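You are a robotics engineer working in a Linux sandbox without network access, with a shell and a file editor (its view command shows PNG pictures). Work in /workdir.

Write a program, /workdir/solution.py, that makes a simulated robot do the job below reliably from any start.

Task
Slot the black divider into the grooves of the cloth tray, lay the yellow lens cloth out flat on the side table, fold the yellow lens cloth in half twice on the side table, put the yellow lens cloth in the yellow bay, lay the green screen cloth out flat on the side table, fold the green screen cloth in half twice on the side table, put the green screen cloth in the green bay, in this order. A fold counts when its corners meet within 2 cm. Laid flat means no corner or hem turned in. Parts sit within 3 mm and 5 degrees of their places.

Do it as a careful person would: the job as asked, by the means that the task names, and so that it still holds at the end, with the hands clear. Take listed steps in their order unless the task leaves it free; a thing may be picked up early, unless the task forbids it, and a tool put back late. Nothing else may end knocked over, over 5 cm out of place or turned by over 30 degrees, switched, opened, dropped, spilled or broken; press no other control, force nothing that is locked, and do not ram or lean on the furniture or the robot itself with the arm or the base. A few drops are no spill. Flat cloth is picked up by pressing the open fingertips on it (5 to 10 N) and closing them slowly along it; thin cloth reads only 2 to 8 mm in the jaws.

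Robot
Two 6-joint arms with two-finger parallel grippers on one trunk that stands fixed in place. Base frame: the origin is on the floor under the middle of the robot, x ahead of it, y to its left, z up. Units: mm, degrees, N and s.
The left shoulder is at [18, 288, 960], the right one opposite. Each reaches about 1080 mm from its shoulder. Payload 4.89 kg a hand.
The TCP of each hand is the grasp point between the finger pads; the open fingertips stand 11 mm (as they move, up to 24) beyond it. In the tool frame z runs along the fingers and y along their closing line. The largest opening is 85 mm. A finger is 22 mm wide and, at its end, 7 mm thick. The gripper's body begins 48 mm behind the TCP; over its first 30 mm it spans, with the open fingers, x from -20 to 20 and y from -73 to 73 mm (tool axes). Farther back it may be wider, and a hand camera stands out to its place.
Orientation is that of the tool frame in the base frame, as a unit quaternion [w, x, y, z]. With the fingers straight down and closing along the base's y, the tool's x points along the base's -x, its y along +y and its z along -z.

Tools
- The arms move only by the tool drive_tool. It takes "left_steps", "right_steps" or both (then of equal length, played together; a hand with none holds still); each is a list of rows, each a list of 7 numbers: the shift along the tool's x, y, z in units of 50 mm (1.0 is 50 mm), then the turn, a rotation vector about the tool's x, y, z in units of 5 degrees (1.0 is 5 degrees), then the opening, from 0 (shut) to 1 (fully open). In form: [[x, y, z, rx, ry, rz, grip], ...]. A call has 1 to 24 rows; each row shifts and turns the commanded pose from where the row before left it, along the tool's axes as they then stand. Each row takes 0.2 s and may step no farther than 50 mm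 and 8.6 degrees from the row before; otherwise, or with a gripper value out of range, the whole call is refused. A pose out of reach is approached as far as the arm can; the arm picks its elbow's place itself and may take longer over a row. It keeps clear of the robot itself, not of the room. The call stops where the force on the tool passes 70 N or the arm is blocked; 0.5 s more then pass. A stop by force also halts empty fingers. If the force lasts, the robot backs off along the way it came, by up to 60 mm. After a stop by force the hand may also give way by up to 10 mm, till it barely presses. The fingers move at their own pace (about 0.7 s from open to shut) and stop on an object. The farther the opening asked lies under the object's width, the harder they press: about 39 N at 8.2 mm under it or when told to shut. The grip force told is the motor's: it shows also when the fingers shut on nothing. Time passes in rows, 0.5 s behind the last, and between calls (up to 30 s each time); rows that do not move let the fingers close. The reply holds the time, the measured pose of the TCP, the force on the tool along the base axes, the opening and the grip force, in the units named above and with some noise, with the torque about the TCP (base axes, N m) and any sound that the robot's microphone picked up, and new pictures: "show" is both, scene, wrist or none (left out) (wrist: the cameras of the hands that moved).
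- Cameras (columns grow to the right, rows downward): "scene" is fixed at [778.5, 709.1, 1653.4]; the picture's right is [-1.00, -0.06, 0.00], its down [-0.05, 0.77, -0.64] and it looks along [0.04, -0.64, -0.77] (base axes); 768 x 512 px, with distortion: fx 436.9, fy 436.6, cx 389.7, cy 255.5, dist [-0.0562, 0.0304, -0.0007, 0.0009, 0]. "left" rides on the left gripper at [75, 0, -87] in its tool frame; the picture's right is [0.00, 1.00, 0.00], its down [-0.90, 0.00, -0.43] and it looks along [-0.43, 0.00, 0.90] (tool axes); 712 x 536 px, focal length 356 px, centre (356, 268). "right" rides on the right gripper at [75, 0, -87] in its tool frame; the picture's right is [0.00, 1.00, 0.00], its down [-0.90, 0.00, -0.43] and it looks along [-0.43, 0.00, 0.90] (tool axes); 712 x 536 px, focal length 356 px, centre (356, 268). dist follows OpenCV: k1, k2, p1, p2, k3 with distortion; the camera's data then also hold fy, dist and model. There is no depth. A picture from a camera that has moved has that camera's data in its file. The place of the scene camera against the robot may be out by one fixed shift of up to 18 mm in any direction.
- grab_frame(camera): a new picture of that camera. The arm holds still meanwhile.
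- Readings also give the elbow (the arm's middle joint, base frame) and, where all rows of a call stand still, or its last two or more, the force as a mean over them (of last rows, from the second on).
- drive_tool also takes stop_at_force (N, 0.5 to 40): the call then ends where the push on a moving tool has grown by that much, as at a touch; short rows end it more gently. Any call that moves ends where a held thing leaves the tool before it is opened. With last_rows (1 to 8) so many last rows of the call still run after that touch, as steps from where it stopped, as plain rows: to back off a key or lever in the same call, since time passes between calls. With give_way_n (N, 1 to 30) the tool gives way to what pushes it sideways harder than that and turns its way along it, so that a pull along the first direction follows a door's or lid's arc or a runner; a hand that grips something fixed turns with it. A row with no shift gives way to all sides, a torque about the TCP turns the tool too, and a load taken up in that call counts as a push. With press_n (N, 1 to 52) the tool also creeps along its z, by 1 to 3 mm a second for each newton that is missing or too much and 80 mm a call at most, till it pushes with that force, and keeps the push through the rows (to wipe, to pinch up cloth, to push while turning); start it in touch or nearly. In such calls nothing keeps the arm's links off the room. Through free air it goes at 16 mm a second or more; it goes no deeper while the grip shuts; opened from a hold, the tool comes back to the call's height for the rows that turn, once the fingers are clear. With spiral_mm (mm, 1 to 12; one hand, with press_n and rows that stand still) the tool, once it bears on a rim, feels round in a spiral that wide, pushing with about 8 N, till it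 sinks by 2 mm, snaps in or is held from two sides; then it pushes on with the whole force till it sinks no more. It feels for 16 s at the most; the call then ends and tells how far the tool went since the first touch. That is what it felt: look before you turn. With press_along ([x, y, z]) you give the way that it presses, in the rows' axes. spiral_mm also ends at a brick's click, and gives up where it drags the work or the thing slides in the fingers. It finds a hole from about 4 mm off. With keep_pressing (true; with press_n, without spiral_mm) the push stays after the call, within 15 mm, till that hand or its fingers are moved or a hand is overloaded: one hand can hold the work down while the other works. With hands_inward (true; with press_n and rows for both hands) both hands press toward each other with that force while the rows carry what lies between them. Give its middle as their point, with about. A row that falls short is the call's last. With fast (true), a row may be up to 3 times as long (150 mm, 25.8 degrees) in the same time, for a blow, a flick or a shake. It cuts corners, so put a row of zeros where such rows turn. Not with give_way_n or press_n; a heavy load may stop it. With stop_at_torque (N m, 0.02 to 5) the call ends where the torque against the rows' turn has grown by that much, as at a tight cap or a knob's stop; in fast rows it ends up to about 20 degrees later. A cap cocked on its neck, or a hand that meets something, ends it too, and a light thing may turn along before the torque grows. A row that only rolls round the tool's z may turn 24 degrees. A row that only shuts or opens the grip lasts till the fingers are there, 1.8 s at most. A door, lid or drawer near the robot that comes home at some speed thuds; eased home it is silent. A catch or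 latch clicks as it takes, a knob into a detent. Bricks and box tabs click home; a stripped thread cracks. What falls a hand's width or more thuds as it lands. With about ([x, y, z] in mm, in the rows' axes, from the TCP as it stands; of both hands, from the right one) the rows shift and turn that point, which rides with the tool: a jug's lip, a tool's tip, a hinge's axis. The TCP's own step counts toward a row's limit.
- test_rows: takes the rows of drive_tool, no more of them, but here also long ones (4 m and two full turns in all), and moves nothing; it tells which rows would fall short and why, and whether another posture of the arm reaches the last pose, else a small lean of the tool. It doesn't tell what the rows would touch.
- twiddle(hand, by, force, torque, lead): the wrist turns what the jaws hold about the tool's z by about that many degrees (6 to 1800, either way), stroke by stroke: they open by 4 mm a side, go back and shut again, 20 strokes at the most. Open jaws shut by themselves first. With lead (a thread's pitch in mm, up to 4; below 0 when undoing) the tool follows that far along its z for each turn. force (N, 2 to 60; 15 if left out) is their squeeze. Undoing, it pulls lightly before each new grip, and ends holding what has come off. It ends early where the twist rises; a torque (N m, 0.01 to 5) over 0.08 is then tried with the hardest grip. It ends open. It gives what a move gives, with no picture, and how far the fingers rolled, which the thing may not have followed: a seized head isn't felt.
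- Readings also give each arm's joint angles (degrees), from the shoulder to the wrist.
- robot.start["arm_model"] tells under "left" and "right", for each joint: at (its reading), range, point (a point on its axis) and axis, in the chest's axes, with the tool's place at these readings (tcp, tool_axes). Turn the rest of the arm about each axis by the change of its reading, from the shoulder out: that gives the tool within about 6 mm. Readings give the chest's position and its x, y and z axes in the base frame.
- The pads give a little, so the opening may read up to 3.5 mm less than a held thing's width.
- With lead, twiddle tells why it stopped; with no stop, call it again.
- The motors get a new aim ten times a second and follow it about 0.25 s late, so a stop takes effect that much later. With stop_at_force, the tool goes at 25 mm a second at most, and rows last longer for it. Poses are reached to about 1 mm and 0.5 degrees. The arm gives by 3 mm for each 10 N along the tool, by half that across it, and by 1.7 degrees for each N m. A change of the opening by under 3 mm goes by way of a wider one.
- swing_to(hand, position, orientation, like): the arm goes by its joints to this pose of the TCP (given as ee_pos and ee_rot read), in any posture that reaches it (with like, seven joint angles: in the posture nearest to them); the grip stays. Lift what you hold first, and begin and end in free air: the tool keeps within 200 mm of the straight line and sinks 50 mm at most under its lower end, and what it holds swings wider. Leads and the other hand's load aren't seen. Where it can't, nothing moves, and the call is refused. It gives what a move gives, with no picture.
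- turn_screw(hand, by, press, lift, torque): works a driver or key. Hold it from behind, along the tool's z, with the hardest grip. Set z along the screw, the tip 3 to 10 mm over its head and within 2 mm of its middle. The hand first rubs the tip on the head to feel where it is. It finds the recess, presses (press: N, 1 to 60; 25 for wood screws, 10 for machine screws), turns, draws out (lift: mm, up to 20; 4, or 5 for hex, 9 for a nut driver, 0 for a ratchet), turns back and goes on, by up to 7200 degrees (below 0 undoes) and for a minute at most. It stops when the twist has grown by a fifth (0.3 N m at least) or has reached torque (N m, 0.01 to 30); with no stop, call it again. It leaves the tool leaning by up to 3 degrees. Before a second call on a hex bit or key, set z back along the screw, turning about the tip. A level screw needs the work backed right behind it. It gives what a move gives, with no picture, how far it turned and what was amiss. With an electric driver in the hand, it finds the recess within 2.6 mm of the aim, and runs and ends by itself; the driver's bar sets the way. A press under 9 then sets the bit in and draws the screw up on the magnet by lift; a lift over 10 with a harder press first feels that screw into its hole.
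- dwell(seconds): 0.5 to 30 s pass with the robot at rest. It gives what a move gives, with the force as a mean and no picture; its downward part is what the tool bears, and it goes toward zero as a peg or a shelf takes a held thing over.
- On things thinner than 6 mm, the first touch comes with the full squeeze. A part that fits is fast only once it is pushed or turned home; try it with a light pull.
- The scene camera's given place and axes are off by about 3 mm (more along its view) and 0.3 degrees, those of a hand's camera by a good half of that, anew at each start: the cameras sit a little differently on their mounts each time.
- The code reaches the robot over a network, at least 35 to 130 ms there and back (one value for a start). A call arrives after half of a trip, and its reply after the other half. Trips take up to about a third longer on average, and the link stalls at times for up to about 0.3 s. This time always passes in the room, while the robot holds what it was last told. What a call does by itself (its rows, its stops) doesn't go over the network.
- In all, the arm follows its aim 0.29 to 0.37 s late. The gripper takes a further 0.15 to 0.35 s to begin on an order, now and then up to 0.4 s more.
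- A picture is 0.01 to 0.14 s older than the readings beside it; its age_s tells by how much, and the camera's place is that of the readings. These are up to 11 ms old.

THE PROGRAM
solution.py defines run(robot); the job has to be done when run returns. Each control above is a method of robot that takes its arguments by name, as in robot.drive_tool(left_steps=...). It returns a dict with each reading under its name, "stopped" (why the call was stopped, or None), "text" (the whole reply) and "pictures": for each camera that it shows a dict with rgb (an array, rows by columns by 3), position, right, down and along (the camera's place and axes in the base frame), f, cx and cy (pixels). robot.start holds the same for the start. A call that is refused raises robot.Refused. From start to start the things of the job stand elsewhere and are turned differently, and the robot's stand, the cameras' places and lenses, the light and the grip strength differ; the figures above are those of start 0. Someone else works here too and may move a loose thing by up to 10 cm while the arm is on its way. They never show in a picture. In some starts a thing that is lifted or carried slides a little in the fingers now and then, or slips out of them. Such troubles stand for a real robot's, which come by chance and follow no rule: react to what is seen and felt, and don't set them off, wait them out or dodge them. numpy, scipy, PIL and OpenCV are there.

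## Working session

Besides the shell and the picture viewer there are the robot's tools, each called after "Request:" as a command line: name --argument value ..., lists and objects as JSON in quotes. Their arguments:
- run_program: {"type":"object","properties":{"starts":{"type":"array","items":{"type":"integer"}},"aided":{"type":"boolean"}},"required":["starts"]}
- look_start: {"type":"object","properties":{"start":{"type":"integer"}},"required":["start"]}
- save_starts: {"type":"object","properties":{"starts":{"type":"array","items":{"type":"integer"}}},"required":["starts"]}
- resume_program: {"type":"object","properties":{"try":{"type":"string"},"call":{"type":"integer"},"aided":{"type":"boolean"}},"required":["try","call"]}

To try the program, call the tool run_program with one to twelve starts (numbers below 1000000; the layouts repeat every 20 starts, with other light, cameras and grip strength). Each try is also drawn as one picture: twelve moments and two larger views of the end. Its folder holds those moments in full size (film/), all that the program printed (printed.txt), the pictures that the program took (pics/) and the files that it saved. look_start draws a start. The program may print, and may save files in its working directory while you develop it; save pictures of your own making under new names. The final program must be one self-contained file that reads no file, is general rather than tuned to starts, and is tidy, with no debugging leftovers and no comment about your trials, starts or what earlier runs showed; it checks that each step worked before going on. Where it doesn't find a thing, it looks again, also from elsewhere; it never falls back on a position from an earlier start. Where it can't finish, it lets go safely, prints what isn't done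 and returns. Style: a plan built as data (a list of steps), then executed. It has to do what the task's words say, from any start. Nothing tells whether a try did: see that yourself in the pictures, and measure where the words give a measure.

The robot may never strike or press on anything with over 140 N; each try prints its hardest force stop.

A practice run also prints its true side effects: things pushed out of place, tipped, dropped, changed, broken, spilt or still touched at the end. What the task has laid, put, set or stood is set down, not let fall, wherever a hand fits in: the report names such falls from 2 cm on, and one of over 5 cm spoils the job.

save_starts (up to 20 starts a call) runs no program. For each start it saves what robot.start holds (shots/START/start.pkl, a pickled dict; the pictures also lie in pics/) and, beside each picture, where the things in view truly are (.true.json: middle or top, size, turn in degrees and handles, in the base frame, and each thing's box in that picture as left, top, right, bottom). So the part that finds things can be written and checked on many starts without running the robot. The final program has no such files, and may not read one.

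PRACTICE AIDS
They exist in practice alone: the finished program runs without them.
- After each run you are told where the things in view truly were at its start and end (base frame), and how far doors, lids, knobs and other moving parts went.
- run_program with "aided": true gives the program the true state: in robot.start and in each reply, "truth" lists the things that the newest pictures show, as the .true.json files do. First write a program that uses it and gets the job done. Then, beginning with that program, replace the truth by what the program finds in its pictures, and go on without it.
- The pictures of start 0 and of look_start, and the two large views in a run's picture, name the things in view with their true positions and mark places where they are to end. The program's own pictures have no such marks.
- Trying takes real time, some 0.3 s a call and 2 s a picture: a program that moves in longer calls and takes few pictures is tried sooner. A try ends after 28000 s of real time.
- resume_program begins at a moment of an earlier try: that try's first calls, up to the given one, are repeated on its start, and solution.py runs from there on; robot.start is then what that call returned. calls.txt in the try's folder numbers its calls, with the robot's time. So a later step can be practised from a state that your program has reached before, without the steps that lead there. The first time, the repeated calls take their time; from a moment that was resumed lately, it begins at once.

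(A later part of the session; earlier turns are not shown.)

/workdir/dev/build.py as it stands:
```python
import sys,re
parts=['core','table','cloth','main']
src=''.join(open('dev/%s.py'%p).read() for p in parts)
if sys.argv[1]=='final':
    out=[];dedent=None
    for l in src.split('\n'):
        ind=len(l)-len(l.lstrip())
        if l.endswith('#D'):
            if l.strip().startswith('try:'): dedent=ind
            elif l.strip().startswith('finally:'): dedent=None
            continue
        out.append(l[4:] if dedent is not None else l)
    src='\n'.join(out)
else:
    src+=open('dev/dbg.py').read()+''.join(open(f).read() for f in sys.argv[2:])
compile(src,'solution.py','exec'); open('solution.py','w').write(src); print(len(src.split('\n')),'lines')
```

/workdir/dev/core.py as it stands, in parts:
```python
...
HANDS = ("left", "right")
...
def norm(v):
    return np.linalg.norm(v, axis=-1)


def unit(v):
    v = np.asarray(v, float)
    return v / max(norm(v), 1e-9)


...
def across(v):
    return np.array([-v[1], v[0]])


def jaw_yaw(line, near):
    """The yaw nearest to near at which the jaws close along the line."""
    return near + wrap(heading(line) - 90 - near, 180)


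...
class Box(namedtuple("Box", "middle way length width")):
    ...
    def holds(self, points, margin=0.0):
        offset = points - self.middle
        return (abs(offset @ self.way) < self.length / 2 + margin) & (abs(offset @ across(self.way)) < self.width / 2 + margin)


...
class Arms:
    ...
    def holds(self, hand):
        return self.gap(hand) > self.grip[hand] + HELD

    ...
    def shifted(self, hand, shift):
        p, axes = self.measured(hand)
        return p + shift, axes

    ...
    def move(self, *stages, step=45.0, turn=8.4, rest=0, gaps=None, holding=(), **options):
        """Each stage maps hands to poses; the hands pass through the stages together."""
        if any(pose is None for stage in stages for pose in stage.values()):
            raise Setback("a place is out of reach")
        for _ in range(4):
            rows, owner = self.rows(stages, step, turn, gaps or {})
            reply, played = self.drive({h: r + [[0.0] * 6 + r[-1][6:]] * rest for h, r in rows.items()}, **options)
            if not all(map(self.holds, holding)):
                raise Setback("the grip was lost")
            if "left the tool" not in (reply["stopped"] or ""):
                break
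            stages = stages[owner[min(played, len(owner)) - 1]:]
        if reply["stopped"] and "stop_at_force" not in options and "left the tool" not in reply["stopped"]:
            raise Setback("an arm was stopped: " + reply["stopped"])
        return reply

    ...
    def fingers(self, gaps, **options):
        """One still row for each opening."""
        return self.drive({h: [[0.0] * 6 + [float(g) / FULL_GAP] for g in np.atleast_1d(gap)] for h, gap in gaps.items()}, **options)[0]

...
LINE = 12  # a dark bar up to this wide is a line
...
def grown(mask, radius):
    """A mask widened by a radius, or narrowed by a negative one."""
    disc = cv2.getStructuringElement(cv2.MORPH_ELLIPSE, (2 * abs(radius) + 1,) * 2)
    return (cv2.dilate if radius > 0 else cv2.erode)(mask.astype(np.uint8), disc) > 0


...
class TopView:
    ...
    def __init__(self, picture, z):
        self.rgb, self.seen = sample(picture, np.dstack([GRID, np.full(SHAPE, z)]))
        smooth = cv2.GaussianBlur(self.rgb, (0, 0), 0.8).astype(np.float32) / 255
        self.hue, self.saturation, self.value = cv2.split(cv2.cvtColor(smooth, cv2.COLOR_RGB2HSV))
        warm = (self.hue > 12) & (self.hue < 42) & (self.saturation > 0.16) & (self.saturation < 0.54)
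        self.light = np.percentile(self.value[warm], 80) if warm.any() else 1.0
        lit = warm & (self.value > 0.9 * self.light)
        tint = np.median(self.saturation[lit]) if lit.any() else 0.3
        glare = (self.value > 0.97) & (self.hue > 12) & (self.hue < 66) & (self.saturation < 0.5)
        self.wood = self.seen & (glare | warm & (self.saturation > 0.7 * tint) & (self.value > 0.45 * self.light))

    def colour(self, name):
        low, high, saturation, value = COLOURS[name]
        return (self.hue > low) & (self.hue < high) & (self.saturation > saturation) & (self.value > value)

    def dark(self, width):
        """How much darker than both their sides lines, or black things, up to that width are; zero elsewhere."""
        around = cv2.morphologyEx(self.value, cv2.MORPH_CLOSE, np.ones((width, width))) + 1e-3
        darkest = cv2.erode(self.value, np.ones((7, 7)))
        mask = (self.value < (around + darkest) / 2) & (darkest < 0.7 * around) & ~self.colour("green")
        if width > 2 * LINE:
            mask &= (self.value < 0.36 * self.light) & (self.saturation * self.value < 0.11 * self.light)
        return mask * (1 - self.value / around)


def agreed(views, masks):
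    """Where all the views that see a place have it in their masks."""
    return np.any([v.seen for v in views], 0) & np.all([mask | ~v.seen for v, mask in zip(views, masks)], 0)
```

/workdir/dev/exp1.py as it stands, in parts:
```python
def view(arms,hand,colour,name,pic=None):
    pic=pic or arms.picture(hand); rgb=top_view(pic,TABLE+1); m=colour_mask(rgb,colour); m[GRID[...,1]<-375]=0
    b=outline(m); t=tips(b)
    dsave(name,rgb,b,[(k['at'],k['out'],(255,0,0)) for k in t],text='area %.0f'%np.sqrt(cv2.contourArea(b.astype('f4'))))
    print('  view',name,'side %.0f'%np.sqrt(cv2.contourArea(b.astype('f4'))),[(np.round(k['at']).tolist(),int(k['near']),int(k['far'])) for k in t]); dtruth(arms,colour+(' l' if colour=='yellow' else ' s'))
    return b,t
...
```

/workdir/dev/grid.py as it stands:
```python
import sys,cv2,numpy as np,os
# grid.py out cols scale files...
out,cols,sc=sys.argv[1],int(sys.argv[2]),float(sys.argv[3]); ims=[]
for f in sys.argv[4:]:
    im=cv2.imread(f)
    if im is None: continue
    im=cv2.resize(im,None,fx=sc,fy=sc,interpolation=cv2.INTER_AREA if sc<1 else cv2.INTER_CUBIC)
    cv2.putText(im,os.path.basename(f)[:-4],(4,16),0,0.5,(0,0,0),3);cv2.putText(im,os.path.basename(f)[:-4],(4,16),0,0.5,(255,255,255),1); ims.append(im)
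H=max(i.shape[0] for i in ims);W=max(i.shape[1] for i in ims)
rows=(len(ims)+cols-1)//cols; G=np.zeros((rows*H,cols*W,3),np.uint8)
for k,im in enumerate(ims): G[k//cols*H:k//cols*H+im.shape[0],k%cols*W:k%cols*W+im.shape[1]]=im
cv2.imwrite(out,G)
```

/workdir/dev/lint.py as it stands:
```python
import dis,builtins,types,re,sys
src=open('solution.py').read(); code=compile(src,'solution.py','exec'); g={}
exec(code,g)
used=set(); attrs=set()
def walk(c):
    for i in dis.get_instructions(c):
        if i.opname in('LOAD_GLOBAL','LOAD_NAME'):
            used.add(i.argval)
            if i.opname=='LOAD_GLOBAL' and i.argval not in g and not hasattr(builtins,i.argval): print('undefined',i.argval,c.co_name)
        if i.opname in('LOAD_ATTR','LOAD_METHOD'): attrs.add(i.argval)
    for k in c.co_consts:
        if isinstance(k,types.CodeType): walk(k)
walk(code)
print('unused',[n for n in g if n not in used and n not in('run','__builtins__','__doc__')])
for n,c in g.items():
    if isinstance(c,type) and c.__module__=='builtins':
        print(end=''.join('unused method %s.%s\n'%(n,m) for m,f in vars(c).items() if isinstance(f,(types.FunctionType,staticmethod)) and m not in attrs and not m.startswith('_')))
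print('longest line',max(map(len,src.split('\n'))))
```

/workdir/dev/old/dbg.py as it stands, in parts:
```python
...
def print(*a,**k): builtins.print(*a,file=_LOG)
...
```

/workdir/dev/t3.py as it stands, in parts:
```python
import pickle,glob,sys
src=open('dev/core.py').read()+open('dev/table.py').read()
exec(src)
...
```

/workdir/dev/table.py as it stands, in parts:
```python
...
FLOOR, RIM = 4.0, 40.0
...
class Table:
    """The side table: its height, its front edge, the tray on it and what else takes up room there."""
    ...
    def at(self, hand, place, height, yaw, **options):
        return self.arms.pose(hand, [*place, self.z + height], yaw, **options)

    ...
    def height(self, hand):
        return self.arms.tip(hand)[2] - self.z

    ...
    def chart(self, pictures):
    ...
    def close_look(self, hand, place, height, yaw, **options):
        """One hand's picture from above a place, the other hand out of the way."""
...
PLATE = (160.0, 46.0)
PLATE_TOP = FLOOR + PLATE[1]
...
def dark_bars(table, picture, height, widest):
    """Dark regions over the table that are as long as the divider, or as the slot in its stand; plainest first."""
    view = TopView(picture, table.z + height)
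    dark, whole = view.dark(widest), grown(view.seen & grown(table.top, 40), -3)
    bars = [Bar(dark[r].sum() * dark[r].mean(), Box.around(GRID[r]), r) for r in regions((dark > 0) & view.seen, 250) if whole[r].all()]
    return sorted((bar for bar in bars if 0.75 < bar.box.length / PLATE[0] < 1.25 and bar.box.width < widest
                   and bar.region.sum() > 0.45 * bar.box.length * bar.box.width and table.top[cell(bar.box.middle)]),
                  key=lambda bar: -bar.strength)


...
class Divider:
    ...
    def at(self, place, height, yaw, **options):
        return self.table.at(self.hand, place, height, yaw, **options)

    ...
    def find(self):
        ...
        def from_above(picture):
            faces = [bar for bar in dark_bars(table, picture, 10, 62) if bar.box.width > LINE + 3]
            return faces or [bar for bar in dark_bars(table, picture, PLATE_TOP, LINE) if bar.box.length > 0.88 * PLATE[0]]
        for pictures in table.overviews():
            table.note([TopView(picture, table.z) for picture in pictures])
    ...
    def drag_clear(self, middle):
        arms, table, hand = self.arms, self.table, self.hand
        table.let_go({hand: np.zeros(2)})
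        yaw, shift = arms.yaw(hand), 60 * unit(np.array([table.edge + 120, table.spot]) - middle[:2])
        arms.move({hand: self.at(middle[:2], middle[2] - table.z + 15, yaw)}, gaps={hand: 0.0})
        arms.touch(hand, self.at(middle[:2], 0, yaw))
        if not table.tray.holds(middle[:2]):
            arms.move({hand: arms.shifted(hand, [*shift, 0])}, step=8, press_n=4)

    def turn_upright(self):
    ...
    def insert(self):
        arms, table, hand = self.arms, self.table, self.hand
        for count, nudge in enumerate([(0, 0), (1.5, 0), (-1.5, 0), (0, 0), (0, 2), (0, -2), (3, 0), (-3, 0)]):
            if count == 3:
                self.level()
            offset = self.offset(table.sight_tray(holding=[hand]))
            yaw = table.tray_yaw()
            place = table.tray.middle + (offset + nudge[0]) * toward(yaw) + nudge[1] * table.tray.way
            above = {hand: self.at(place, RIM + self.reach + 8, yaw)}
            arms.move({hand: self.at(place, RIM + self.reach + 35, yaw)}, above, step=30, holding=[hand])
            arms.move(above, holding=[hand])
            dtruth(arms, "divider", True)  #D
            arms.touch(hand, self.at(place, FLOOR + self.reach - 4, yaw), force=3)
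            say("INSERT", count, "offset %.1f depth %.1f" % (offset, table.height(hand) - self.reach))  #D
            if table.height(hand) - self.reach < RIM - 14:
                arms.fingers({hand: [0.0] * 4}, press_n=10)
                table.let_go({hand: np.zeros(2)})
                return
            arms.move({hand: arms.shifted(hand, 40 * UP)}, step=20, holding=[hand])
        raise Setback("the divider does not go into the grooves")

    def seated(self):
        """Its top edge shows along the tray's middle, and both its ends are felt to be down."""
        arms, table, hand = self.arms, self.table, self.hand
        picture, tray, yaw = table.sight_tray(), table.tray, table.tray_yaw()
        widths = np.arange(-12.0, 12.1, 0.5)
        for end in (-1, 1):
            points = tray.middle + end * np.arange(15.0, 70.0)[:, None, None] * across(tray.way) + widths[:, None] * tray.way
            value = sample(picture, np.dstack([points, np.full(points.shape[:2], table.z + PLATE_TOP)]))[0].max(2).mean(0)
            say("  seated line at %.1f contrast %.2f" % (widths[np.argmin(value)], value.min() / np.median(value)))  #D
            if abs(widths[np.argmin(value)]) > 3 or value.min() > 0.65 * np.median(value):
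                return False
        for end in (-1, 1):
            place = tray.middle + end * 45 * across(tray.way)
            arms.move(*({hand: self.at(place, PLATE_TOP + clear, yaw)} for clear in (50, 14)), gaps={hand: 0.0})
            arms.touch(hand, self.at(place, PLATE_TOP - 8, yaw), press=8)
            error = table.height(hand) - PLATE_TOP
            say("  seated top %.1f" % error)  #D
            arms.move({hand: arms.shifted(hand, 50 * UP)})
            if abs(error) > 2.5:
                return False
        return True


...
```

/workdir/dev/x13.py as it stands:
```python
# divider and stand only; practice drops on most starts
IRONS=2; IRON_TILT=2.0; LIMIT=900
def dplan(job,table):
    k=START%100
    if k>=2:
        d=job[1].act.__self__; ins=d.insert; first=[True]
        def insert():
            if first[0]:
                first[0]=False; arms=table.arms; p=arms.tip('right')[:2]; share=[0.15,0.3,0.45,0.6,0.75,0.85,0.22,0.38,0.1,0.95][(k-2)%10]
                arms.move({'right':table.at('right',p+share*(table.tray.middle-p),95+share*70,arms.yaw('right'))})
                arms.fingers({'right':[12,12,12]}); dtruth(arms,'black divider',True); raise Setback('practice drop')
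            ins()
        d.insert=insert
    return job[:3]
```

Request:
run_program --starts '[600,601,602,604]' --aided true

```text
start 600: the program ran to its end; ended at 113 s after 51 calls; force stops 0; side effects: none; picture: runs/013_start600/film.png
truly, at the start (base frame, mm): black divider middle [698.0, -177.0, 767.0], turned -90.0 degrees; yellow lens cloth middle [875.0, 17.0, 759.0]; side table top [860.0, -35.0, 740.0], turned 0.0 degrees; yellow bay top [734.0, -455.0, 744.0], turned -90.0 degrees; green screen cloth middle [827.0, -300.0, 757.0]; green bay top [905.0, -455.0, 744.0], turned -90.0 degrees; cloth tray middle [820.0, -455.0, 760.0], turned -90.0 degrees; divider stand middle [698.0, -176.0, 747.0], turned -90.0 degrees
truly, at the end (base frame, mm): black divider middle [819.0, -456.0, 767.0], turned -90.0 degrees; yellow lens cloth middle [875.0, 17.0, 759.0]; side table top [860.0, -35.0, 740.0], turned 0.0 degrees; yellow bay top [734.0, -455.0, 744.0], turned -90.0 degrees; green screen cloth middle [827.0, -300.0, 757.0]; green bay top [905.0, -455.0, 744.0], turned -90.0 degrees; cloth tray middle [820.0, -455.0, 760.0], turned -90.0 degrees; divider stand middle [694.0, -177.0, 747.0], turned -90.0 degrees; microfibre cloth middle [861.0, 271.0, 743.0]
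All steps are done and checked.

start 601: the program ran to its end; ended at 114 s after 51 calls; force stops 0; side effects: none; picture: runs/013_start601/film.png
truly, at the start (base frame, mm): black divider middle [661.0, -270.0, 767.0], turned -90.0 degrees; yellow lens cloth middle [875.0, 17.0, 759.0]; side table top [860.0, -35.0, 740.0], turned 0.0 degrees; yellow bay top [734.0, -455.0, 744.0], turned -90.0 degrees; green screen cloth middle [827.0, -300.0, 757.0]; green bay top [905.0, -455.0, 744.0], turned -90.0 degrees; divider stand middle [661.0, -269.0, 747.0], turned -90.0 degrees; cloth tray middle [820.0, -455.0, 760.0], turned -90.0 degrees
truly, at the end (base frame, mm): black divider middle [820.0, -456.0, 767.0], turned -90.0 degrees; yellow lens cloth middle [875.0, 17.0, 759.0]; side table top [860.0, -35.0, 740.0], turned 0.0 degrees; yellow bay top [735.0, -455.0, 744.0], turned -90.0 degrees; green screen cloth middle [827.0, -300.0, 757.0]; green bay top [906.0, -455.0, 744.0], turned -90.0 degrees; divider stand middle [666.0, -269.0, 747.0], turned -90.0 degrees; cloth tray middle [820.0, -455.0, 760.0], turned -90.0 degrees; microfibre cloth middle [861.0, 271.0, 743.0]
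All steps are done and checked.

start 602: the program ran to its end; ended at 344 s after 105 calls; force stops 0; side effects: none; picture: runs/013_start602/film.png
truly, at the start (base frame, mm): black divider middle [659.0, -268.0, 767.0], turned -87.0 degrees; yellow lens cloth middle [875.0, 17.0, 759.0]; side table top [860.0, -35.0, 740.0], turned 0.0 degrees; yellow bay top [734.0, -455.0, 744.0], turned -90.0 degrees; green screen cloth middle [827.0, -300.0, 757.0]; green bay top [905.0, -455.0, 744.0], turned -90.0 degrees; divider stand middle [659.0, -267.0, 747.0], turned -87.0 degrees; microfibre cloth middle [861.0, 271.0, 743.0]; cloth tray middle [820.0, -455.0, 760.0], turned -90.0 degrees
truly, at the end (base frame, mm): black divider middle [708.0, -286.0, 741.0], turned -85.0 degrees; yellow lens cloth middle [875.0, 17.0, 759.0]; side table top [860.0, -35.0, 740.0], turned 0.0 degrees; yellow bay top [734.0, -455.0, 744.0], turned -90.0 degrees; green screen cloth middle [827.0, -300.0, 756.0]; green bay top [905.0, -455.0, 744.0], turned -90.0 degrees; divider stand middle [659.0, -267.0, 747.0], turned -87.0 degrees; cloth tray middle [820.0, -455.0, 760.0], turned -90.0 degrees; microfibre cloth middle [861.0, 271.0, 743.0]
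Not done: slot the divider into the tray; slide the divider's stand out of the way

start 604: the program ran to its end; ended at 257 s after 113 calls; force stops 0; side effects: none; picture: runs/013_start604/film.png
truly, at the start (base frame, mm): black divider middle [689.0, -163.0, 767.0], turned -108.0 degrees; yellow lens cloth middle [875.0, 17.0, 759.0]; side table top [860.0, -35.0, 740.0], turned 0.0 degrees; yellow bay top [734.0, -455.0, 744.0], turned -90.0 degrees; green screen cloth middle [827.0, -300.0, 757.0]; green bay top [905.0, -455.0, 744.0], turned -90.0 degrees; cloth tray middle [820.0, -455.0, 760.0], turned -90.0 degrees; divider stand middle [689.0, -161.0, 747.0], turned -108.0 degrees
truly, at the end (base frame, mm): black divider middle [820.0, -456.0, 767.0], turned -90.0 degrees; yellow lens cloth middle [875.0, 17.0, 759.0]; side table top [860.0, -35.0, 740.0], turned 0.0 degrees; yellow bay top [734.0, -455.0, 744.0], turned -90.0 degrees; green screen cloth middle [827.0, -300.0, 753.0]; green bay top [905.0, -455.0, 744.0], turned -90.0 degrees; cloth tray middle [820.0, -455.0, 760.0], turned -90.0 degrees; microfibre cloth middle [861.0, 271.0, 743.0]; divider stand middle [688.0, -162.0, 747.0], turned -109.0 degrees
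All steps are done and checked.
```

```bash
cd /workdir; for s in 600 602 604; do echo == $s; grep -v '^#\|  tray' runs/013_start$s/log.txt | cut -c1-200 | head -48; done
```

```text
== 600
STEP find the table and the tray 0 clk 0
TABLE z 735.0 edge 610.5 spot -57 Box(middle=array([ 821.49996948, -463.49996948]), way=array([ 1.00000000e+00, -3.56930611e-07]), length=340.0, width=168.0)
TABLE z 739.8 edge 610.5 spot -56 Box(middle=array([ 819.25, -461.  ]), way=array([1., 0.]), length=340.0, width=168.0)
STEP slot the divider into the tray 0 clk 14
TRAY Box(middle=array([ 819.52831268, -454.7500267 ]), way=array([1.00000000e+00, 8.12875644e-07]), length=340.0, width=168.0) error [-2.52910792e-01 -1.02761661e+00  7.11336078e-04]
  bars [(140, [698.0, -179.0], 155, 5)]
PLATE Box(middle=array([ 698., -179.]), way=array([6.123234e-17, 1.000000e+00]), length=155.0, width=5.0)
  plate end 76.8 black 63 light 146
   T black divider [819.0, -456.0, 811.0] -90.0 0 [788.0, 834.0]
   T divider stand [698.0, -176.0, 747.0] -90.0 0 [740.0, 754.0]
INSERT 0 offset -3.2 depth 23.1
  seated line at -0.5 contrast 0.36
  seated line at 0.5 contrast 0.60
  seated top -0.4
  seated top -0.6
STEP slide the divider's stand out of the way 0 clk 71
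  bars [(232, [697.6, -177.5], 160, 6)]
STAND Box(middle=array([ 697.60968018, -177.49908447]), way=array([-0.00877159,  0.99996153]), length=160.02020263671875, width=5.596314430236816)
  bars [(166, [647.1, 327.5], 160, 6)]
STAND Box(middle=array([647.11016846, 327.5010376 ]), way=array([-0.00917393,  0.99995792]), length=160.03001403808594, width=6.036485195159912)
STEP slide the divider's stand back 0 clk 91
  bars [(164, [647.1, 327.5], 160, 6)]
STAND Box(middle=array([647.06390381, 327.50656128]), way=array([-0.01162712,  0.9999324 ]), length=160.02413940429688, width=5.8833909034729)
  bars [(250, [694.0, -178.5], 160, 5), (68, [716.5, -175.5], 160, 6)]
STAND Box(middle=array([ 694. , -178.5]), way=array([6.123234e-17, 1.000000e+00]), length=160.0, width=5.0)
STEP take the hands clear 0 clk 110
END 0 clk 113 real 117
== 602
STEP find the table and the tray 0 clk 0
TABLE z 742.0 edge 611.5 spot -56 Box(middle=array([ 823.25, -459.75]), way=array([0.9999957 , 0.00293254]), length=340.0, width=168.0)
TABLE z 739.8 edge 611.5 spot -54 Box(middle=array([ 824.49996948, -460.74996948]), way=array([ 0.99999572, -0.00292432]), length=340.0, width=168.0)
STEP slot the divider into the tray 0 clk 14
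TRAY Box(middle=array([ 820.50003815, -455.18615341]), way=array([0.99999637, 0.00269429]), length=340.0, width=168.0) error [-1.91567125  1.50544464  0.00483809]
  bars [(165, [659.7, -269.4], 160, 7)]
PLATE Box(middle=array([ 659.73626709, -269.42868042]), way=array([-0.05759654,  0.99833994]), length=160.3695831298828, width=6.759653091430664)
   T black divider [708.0, -286.0, 741.0] -85.0 90 [740.0, 743.0]
SETBACK practice drop
  seated line at 6.5 contrast 0.71
STEP slot the divider into the tray 1 clk 48
  bars []
  bars []
  bars []
  bars []
  bars []
  bars []
  bars []
  bars []
SETBACK the divider is not in view
  seated line at 6.0 contrast 0.66
STEP slot the divider into the tray 2 clk 94
  bars []
  bars []
  bars []
  bars []
  bars []
  bars []
  bars []
  bars []
  bars []
SETBACK the divider is not in view
  seated line at 5.5 contrast 0.70
STEP slot the divider into the tray 3 clk 141
  bars []
  bars []
SETBACK a place is out of reach
  seated line at 6.0 contrast 0.66
STEP slot the divider into the tray 4 clk 154
  bars []
  bars []
  bars []
  bars []
  bars []
  bars []
  bars []
  bars []
  bars []
== 604
STEP find the table and the tray 0 clk 0
TABLE z 745.0 edge 611.5 spot -57 Box(middle=array([ 818.25      , -458.49996948]), way=array([ 0.9999828 , -0.00586536]), length=340.0, width=168.0)
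TABLE z 739.8 edge 611.5 spot -55 Box(middle=array([ 820.24996948, -461.24996948]), way=array([ 0.9999958 , -0.00289889]), length=340.0, width=168.0)
STEP slot the divider into the tray 0 clk 14
TRAY Box(middle=array([ 819.60718536, -455.55014801]), way=array([ 0.99998988, -0.00449847]), length=340.0, width=168.0) error [ 3.66137791e-02  1.60729537e+00 -1.10006171e-04]
  bars [(132, [691.1, -165.2], 158, 8)]
PLATE Box(middle=array([ 691.1114502 , -165.21038818]), way=array([0.31888394, 0.94779377]), length=158.16549682617188, width=7.98887300491333)
   T black divider [754.0, -284.0, 744.0] -115.0 84 [740.0, 748.0]
SETBACK practice drop
  seated line at 7.0 contrast 0.78
STEP slot the divider into the tray 1 clk 48
  bars []
  bars []
  bars []
  bars []
  bars []
  bars []
  bars []
  bars []
  bars []
  bars []
SETBACK the divider is not in view
  seated line at 6.0 contrast 0.72
STEP slot the divider into the tray 2 clk 91
  bars []
  bars []
  bars []
  bars []
  bars []
  bars [(1065, [753.4, -287.9], 155, 45)]
PLATE Box(middle=array([ 753.44909668, -287.85675049]), way=array([0.42993363, 0.90286049]), length=155.47511291503906, width=44.76723098754883)
SETBACK the divider could not be gripped where it lay
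  seated line at 7.0 contrast 0.76
STEP slot the divider into the tray 3 clk 143
  bars [(2750, [744.9, -227.4], 153, 45)]
  bars []
  bars [(1820, [746.4, -228.1], 153, 44)]
PLATE Box(middle=array([ 746.43847656, -228.12602234]), way=array([0.43856532, 0.89869932]), length=152.67169189453125, width=44.40358352661133)
LEVEL reach 40.3
  plate end 78.2 black 94 light 202
   T black divider [820.0, -455.0, 809.0] -90.0 179 [785.0, 832.0]
   T divider stand [692.0, -162.0, 747.0] -109.0 0 [740.0, 754.0]
INSERT 0 offset -1.8 depth 7.8
  seated line at -0.5 contrast 0.41
  seated line at 1.5 contrast 0.65
  seated top -0.4
  seated top -0.3
STEP slide the divider's stand out of the way 0 clk 216
```

```bash
cd /workdir; ls runs/013_start602/pics/*.png | head -40 | xargs -n1 basename | tr '\n' ' '; echo;  ls runs/013_start604/pics/*.png | xargs -n1 basename | tr '\n' ' '; cat runs/013_start602/pics/$(ls runs/013_start602/pics | grep right.json | head -3 | tail -1); sed -n 1,200p runs/013_start600/log.txt | grep -A12 "plate end" | cut -c1-200
```

```text
000_left.png 000_right.png 000_scene.png 001_left.png 001_right.png 009_right.png 012_right.png 014_left.png 014_right.png 015_left.png 015_right.png 024_scene.png 025_right.png 026_left.png 026_right.png 028_left.png 028_right.png 029_right.png 031_left.png 031_right.png 032_left.png 032_right.png 034_right.png 035_left.png 035_right.png 037_left.png 037_right.png 038_right.png 040_left.png 040_right.png 041_left.png 041_right.png 043_right.png 044_right.png 045_left.png 045_right.png 047_left.png 047_right.png 048_right.png 050_left.png 
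000_left.png 000_right.png 000_scene.png 001_left.png 001_right.png 009_right.png 012_right.png 014_left.png 014_right.png 015_left.png 015_right.png 025_scene.png 026_right.png 027_left.png 027_right.png 029_left.png 029_right.png 030_right.png 032_right.png 033_left.png 033_right.png 034_left.png 034_right.png 036_left.png 036_right.png 037_left.png 037_right.png 039_right.png 040_right.png 041_left.png 041_right.png 043_left.png 043_right.png 044_right.png 046_right.png 047_right.png 048_left.png 048_right.png 050_left.png 050_right.png 051_right.png 053_right.png 054_left.png 054_right.png 055_left.png 055_right.png 057_right.png 058_left.png 058_right.png 059_left.png 059_right.png 061_right.png 062_right.png 076_right.png 077_left.png 077_right.png 078_left.png 078_right.png 080_right.png 081_right.png 082_right.png 083_right.png 097_right.png 104_right.png 107_scene.png 112_right.png 122_left.png 122_right.png 131_left.png 132_left.png 141_left.png {"position": [824.0, -411.0, 1016.9], "right": [1.0, -0.0084, -0.0002], "down": [-0.0075, -0.903, 0.4294], "along": [-0.0038, -0.4294, -0.9031], "f": 355.9, "cx": 356.0, "cy": 268.0, "age_s": 0.079}  plate end 76.8 black 63 light 146
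#17 t48 clk 48.0 R[5] [820, -458, 836] e0 F[0.2, -0.5, -0.3] g3.0
#18 t48 clk 49.0 R[1] [820, -458, 836] e0 F[0.2, 0.2, -0.8] g3.0
   T black divider [819.0, -456.0, 811.0] -90.0 0 [788.0, 834.0]
   T divider stand [698.0, -176.0, 747.0] -90.0 0 [740.0, 754.0]
#19 t53 clk 51.4 R[12] [819, -457, 811] e23 F[1.0, -0.2, -0.1] g3.0 STOP stopped in row 8 (right hand): the force on the tool changed by as muc
INSERT 0 offset -3.2 depth 23.1
#20 t54 clk 53.0 R[4] [819, -457, 795] e7 F[0.7, -0.2, 0.6] g3.0
#21 t55 clk 54.3 R[1] [819, -457, 795] e7 F[0.1, 0.0, -0.3] g22.6
#22 t57 clk 56.3 R[6] [819, -457, 865] e0 F[-0.4, 0.0, 0.5] g22.6
#23 t59 clk 57.9 R[4] [819, -429, 930] e1 F[0.0, 0.4, -0.7] g85.2
  tray [ 819.5 -454.5] 0.00 [319. 153. 319. 153.]
  seated line at -0.5 contrast 0.36
```

```bash
cd /workdir; p=runs/013_start602/pics; q=runs/013_start604/pics; python dev/grid.py dev/g.png 3 0.8 $p/026_right.png $p/028_right.png $p/029_right.png $q/027_right.png $q/029_right.png $q/047_right.png $q/061_right.png $q/062_right.png runs/013_start604/d01*.jpg
```

```text
(no output)
```

View /workdir/dev/g.png

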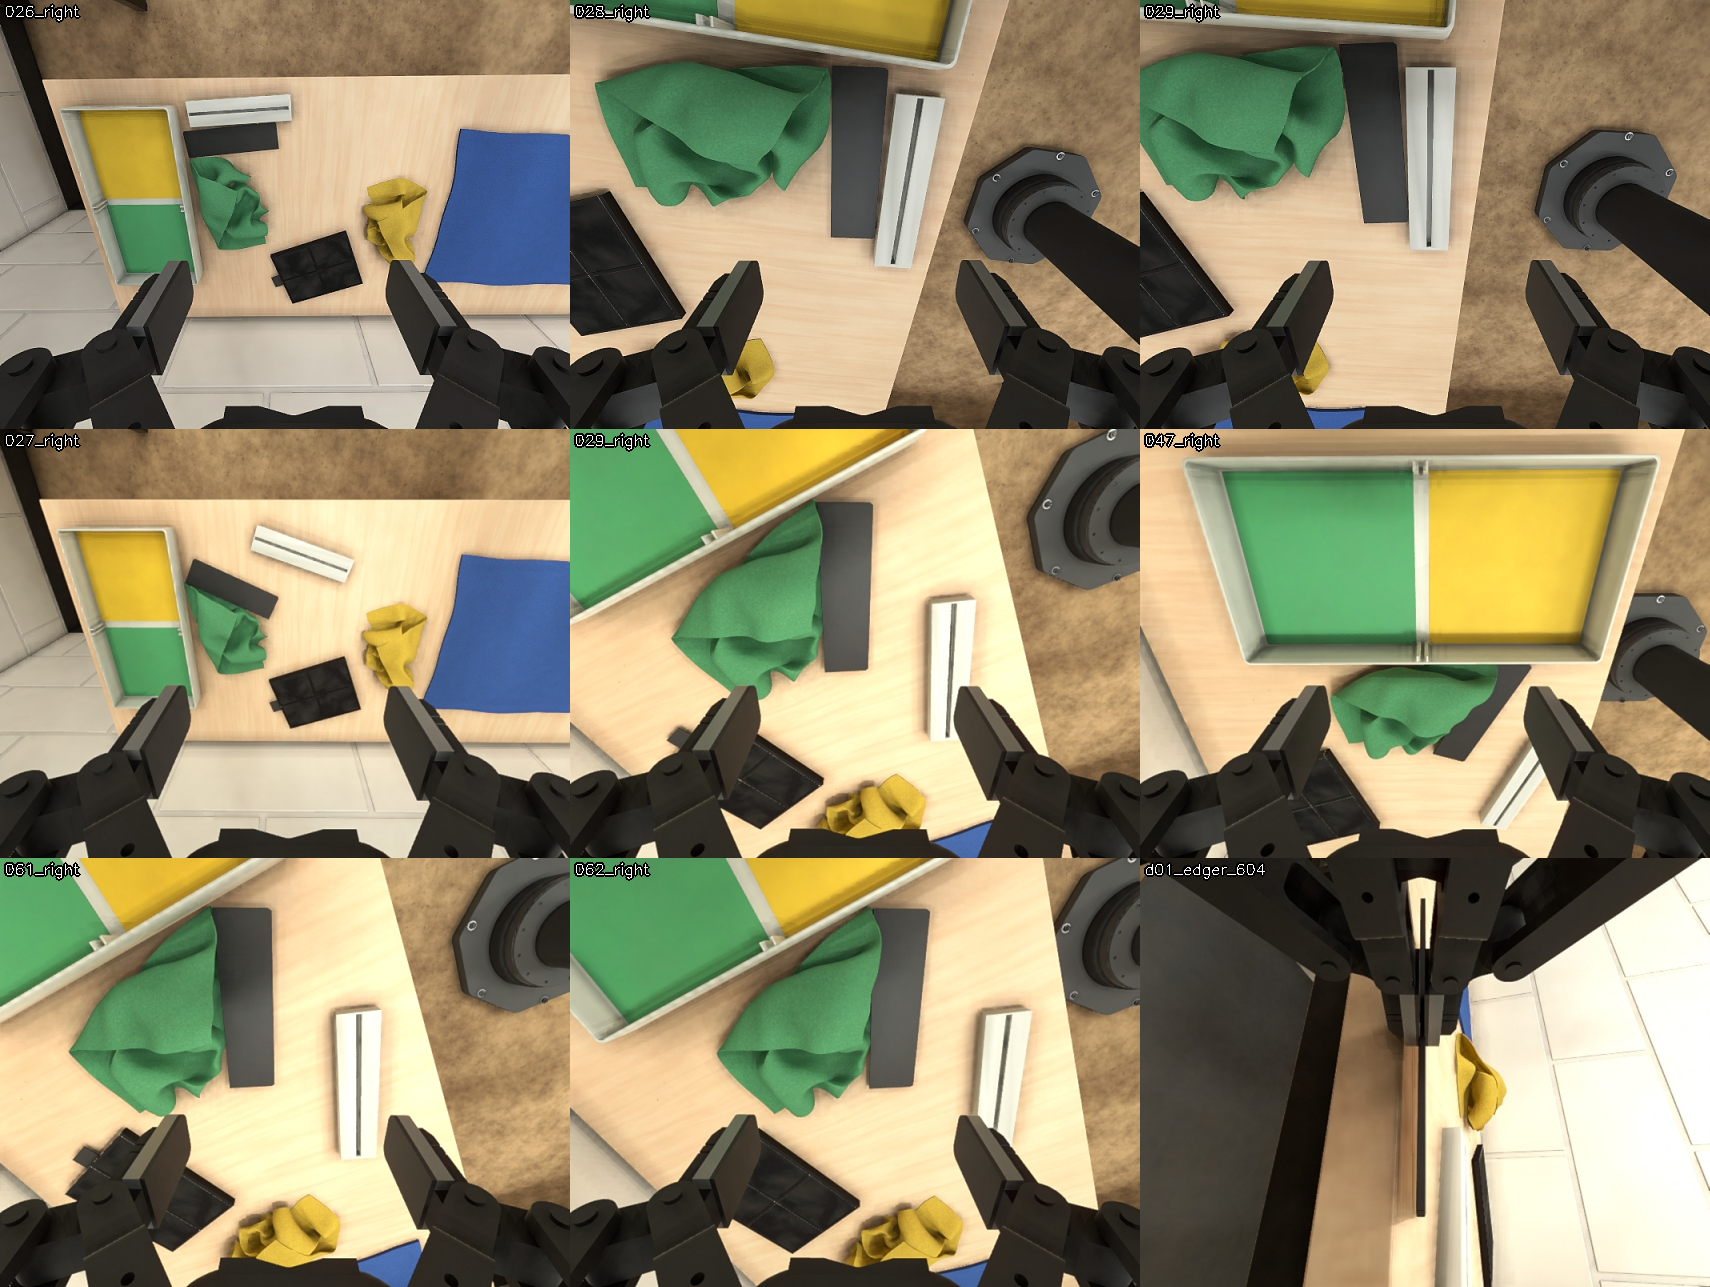

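```bash
cd /workdir; grep -B16 "LEVEL" runs/013_start604/log.txt | cut -c1-150; python - <<'EOF'
s=open('dev/core.py').read()
old=s[s.index("    def dark(self, width):"):s.index("def agreed(")]
new='''    def lines(self, width):
        """How much darker than both their sides lines up to that width are; zero elsewhere."""
        around = cv2.morphologyEx(self.value, cv2.MORPH_CLOSE, np.ones((width, width))) + 1e-3
        darkest = cv2.erode(self.value, np.ones((7, 7)))
        return ((self.value < (around + darkest) / 2) & (darkest < 0.7 * around) & ~self.colour("green")) * (1 - self.value / around)

    def black(self):
        """Faces that are dark and, unlike shadows on the wood, grey."""
        red, green, blue = cv2.split(cv2.GaussianBlur(self.rgb.astype(np.float32), (0, 0), 1.0) + 4)
        cool = blue / red / np.median((blue / red)[self.wood]) if self.wood.any() else blue / red
        grey = (cool > 1.08) & (green < 1.18 * red) & (blue < 1.35 * red) & (self.value < 0.52 * self.light)
        return grown(grown(grey, -3), 3) * (1 - self.value / self.light)


'''
s=s.replace(old,new)
s=s.replace("glare = (self.value > 0.97) & (self.hue > 12) & (self.hue < 66) & (self.saturation < 0.5)","glare = (self.value > 0.97) & (self.saturation < 0.5)")
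open('dev/core.py','w').write(s)
s=open('dev/table.py').read()
s=s.replace("dark, whole = view.dark(widest), grown(view.seen & grown(table.top, 40), -3)","dark = view.lines(widest) if widest < PLATE[1] else view.black()\n    whole = grown(view.seen & grown(table.top, 40), -3)")
s=s.replace('''    for _ in range(4):
        picture = table.close_look(hand, box.middle, 150, jaw_yaw(across(box.way), near))
''','''    for _ in range(4):
        yaw = jaw_yaw(across(box.way), near)
        if table.at(hand, box.middle, 150, yaw) is None:
            break
        picture = table.close_look(hand, box.middle, 150, yaw)
''')
s=s.replace('''        yaw, shift = arms.yaw(hand), 60 * unit(np.array([table.edge + 120, table.spot]) - middle[:2])
''','''        yaw, line = arms.yaw(hand), (table.tray.middle if table.tray.holds(middle[:2]) else (table.edge + 120, table.spot)) - middle[:2]
''').replace('''        if not table.tray.holds(middle[:2]):
            arms.move({hand: arms.shifted(hand, [*shift, 0])}, step=8, press_n=4)
''','''        arms.move({hand: arms.shifted(hand, [*(unit(line) * min(norm(line) / 2, 100)), 0])}, step=8, press_n=4)
''')
s=s.replace('''            if table.height(hand) - self.reach < RIM - 14:
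                arms.fingers({hand: [0.0] * 4}, press_n=10)
                table.let_go''','''            if table.height(hand) - self.reach < RIM - 10:
                arms.fingers({hand: [0.0] * 8}, press_n=9)
            if table.height(hand) - self.reach < FLOOR + 12:
                table.let_go''')
s=s.replace("widths = np.arange(-12.0, 12.1, 0.5)","widths = np.arange(-4.0, 4.1, 0.5)")
s=s.replace("value.min() / np.median(value)))","value.min() / value.max()))").replace("value.min() > 0.65 * np.median(value)","value.min() > 0.7 * value.max()")
open('dev/table.py','w').write(s)
EOF
cat > dev/pic.py <<'EOF'
import json,cv2,numpy as np
def load(path):
    p=json.load(open(path+'.json')); p={k:np.array(v) for k,v in p.items()}
    p.update(f=356.,cx=356.,cy=268.,rgb=np.ascontiguousarray(cv2.imread(path+'.png')[:,:,::-1])) if 'f' not in p else p.update(rgb=np.ascontiguousarray(cv2.imread(path+'.png')[:,:,::-1]))
    return p
EOF
cat > dev/t4.py <<'EOF'
import pickle,glob,sys
exec(open('dev/core.py').read()+open('dev/table.py').read()+open('dev/pic.py').read())
def say(*a): pass
f=lambda b:'(%.0f %.0f L%.0f w%.0f s%.0f)'%(*b.box.middle,b.box.length,b.box.width,b.strength)
for d,names in (('013_start602','026_left 026_right 028_right 029_right 031_right 032_right'),('013_start604','027_right 029_right 030_right 061_right 062_right 077_right 080_right 081_right 082_right 083_right')):
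    t=Table(None); t.z=740.; t.chart([load('runs/%s/pics/001_%s'%(d,h)) for h in HANDS])
    for n in names.split(): print(d[-3:],n,[f(b) for b in dark_bars(t,load('runs/%s/pics/%s'%(d,n)),10,62)])
for d in sorted(glob.glob('runs/012_*')):
    o=pickle.load(open(d+'/data.pkl','rb')); t=Table(None); t.z=740.0; pics=[o['survey'][h] for h in HANDS]; t.chart(pics)
    print(d[-3:],[f(b) for p in pics for b in dark_bars(t,p,20,62)],[f(b) for p in pics for b in dark_bars(t,p,20,24)],'|',[f(b) for k in('divider','stand') for b in dark_bars(t,o[k],10,62)])
EOF
python dev/t4.py
```

```text
#60 t206 clk 154.6 R[3] [726, -196, 913] e2 F[0.4, 0.7, -1.0] g85.0
#61 t209 clk 156.3 R[4] [785, -225, 913] e2 F[-0.1, -0.7, -0.6] g85.0
#62 t211 clk 158.2 R[5] [747, -227, 781] e2 F[0.0, 0.1, 0.4] g58.5
#63 t213 clk 160.3 R[7] [747, -228, 759] e5 F[0.0, 0.1, -0.1] g58.5 STOP stopped in row 7 (right hand): the force on the tool changed by as muc
#64 t216 clk 162.2 R[3] [747, -228, 762] e7 F[0.1, 1.1, 4.6] g46.1
#65 t218 clk 164.3 R[7] [746, -229, 836] e3 F[0.3, 0.0, -0.4] g46.0
#66 t222 clk 167.6 R[13] [617, -54, 778] e1 F[1.0, 1.1, 0.0] g46.0
#67 t226 clk 169.6 R[6] [617, -54, 761] e6 F[0.3, 0.3, 2.2] g46.0 STOP stopped in row 6 (right hand): the force on the tool changed by as muc
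#68 t227 clk 170.9 R[1] [617, -54, 761] e6 F[-0.3, -0.3, -0.4] g59.8
#69 t228 clk 172.2 R[3] [618, -56, 835] e2 F[-0.1, -0.2, -1.0] g59.8
#70 t231 clk 175.9 R[15] [585, -53, 756] e2 F[0.6, 1.1, -0.5] g40.0
#71 t234 clk 178.4 R[4] [585, -53, 756] e2 F[1.1, -0.1, 0.6] g2.5
#72 t239 clk 181.8 R[12] [646, -58, 838] e3 F[-0.2, -0.4, -0.9] g2.5
#73 t240 clk 183.1 R[3] [648, -56, 834] e1 F[0.0, 0.3, -0.2] g2.5
#74 t243 clk 185.6 R[17] [648, -55, 804] e36 F[-0.2, -0.3, -0.5] g2.5 STOP stopped in row 9 (right hand): the force on the tool changed by as muc
#75 t244 clk 187.1 R[4] [649, -55, 804] e35 F[0.6, -0.8, 10.3] g3.2
LEVEL reach 40.3
602 026_left []
602 026_right ['(707 -282 L158 w50 s4456)']
602 028_right ['(705 -287 L156 w50 s3489)']
602 029_right ['(704 -286 L156 w49 s3907)']
602 031_right ['(708 -285 L159 w50 s3867)']
602 032_right ['(705 -287 L156 w51 s3407)']
604 027_right ['(753 -283 L156 w50 s3663)']
604 029_right ['(752 -286 L156 w45 s2676)']
604 030_right []
604 061_right ['(752 -286 L156 w45 s2920)']
604 062_right ['(754 -286 L157 w45 s2576)']
604 077_right ['(743 -223 L155 w44 s3227)']
604 080_right ['(744 -227 L154 w45 s2598)']
604 081_right ['(744 -227 L154 w45 s2794)']
604 082_right ['(743 -226 L154 w45 s2945)']
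604 083_right ['(745 -227 L154 w45 s2234)']
512 ['(699 -209 L166 w13 s817)'] ['(699 -208 L171 w13 s551)'] | ['(703 -215 L159 w20 s552)']
513 ['(673 -212 L162 w10 s511)'] ['(675 -212 L169 w15 s368)'] | []
514 ['(722 -204 L164 w14 s942)'] ['(721 -205 L170 w14 s663)'] | []
515 ['(740 -168 L163 w14 s845)', '(736 -168 L164 w15 s928)'] ['(736 -168 L171 w17 s705)'] | []
516 ['(734 -212 L162 w17 s955)'] ['(733 -214 L169 w14 s690)'] | []
517 ['(647 -208 L158 w9 s419)'] ['(1100 94 L135 w9 s89)', '(648 -209 L171 w13 s294)'] | []
518 ['(697 -185 L163 w13 s804)'] ['(696 -187 L171 w15 s591)'] | []
519 ['(664 -204 L163 w11 s592)'] ['(665 -204 L170 w14 s385)'] | []
524 ['(690 -163 L165 w20 s1585)', '(690 -166 L164 w11 s585)'] ['(691 -164 L170 w13 s379)'] | []
525 ['(734 -181 L170 w26 s2393)', '(732 -179 L166 w14 s862)'] ['(734 -177 L171 w14 s625)'] | ['(737 -182 L164 w21 s639)']
528 ['(709 -198 L165 w14 s826)'] ['(709 -197 L170 w13 s537)'] | ['(713 -207 L151 w21 s597)', '(759 -262 L157 w48 s4094)']
531 ['(670 -175 L161 w10 s517)'] ['(671 -173 L169 w14 s342)'] | []
```

```bash
cd /workdir; python - <<'EOF'
s=open('dev/table.py').read()
s=s.replace('''            faces = [bar for bar in dark_bars(table, picture, 10, 62) if bar.box.width > LINE + 3]
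            return faces or [bar for bar in dark_bars(table, picture, PLATE_TOP, LINE) if bar.box.length > 0.88 * PLATE[0]]
''','''            faces = [bar for bar in dark_bars(table, picture, 10, 62) if bar.box.width > LINE]
            edges = [bar for bar in dark_bars(table, picture, PLATE_TOP, LINE) if bar.box.length > 0.92 * PLATE[0]]
            return [bar for bar in faces if bar.box.width > 30] or edges or faces
''')
open('dev/table.py','w').write(s)
EOF
python dev/build.py dev dev/x13.py; python dev/lint.py
```

```text
1451 lines
unused ['traceback']
longest line 258
```

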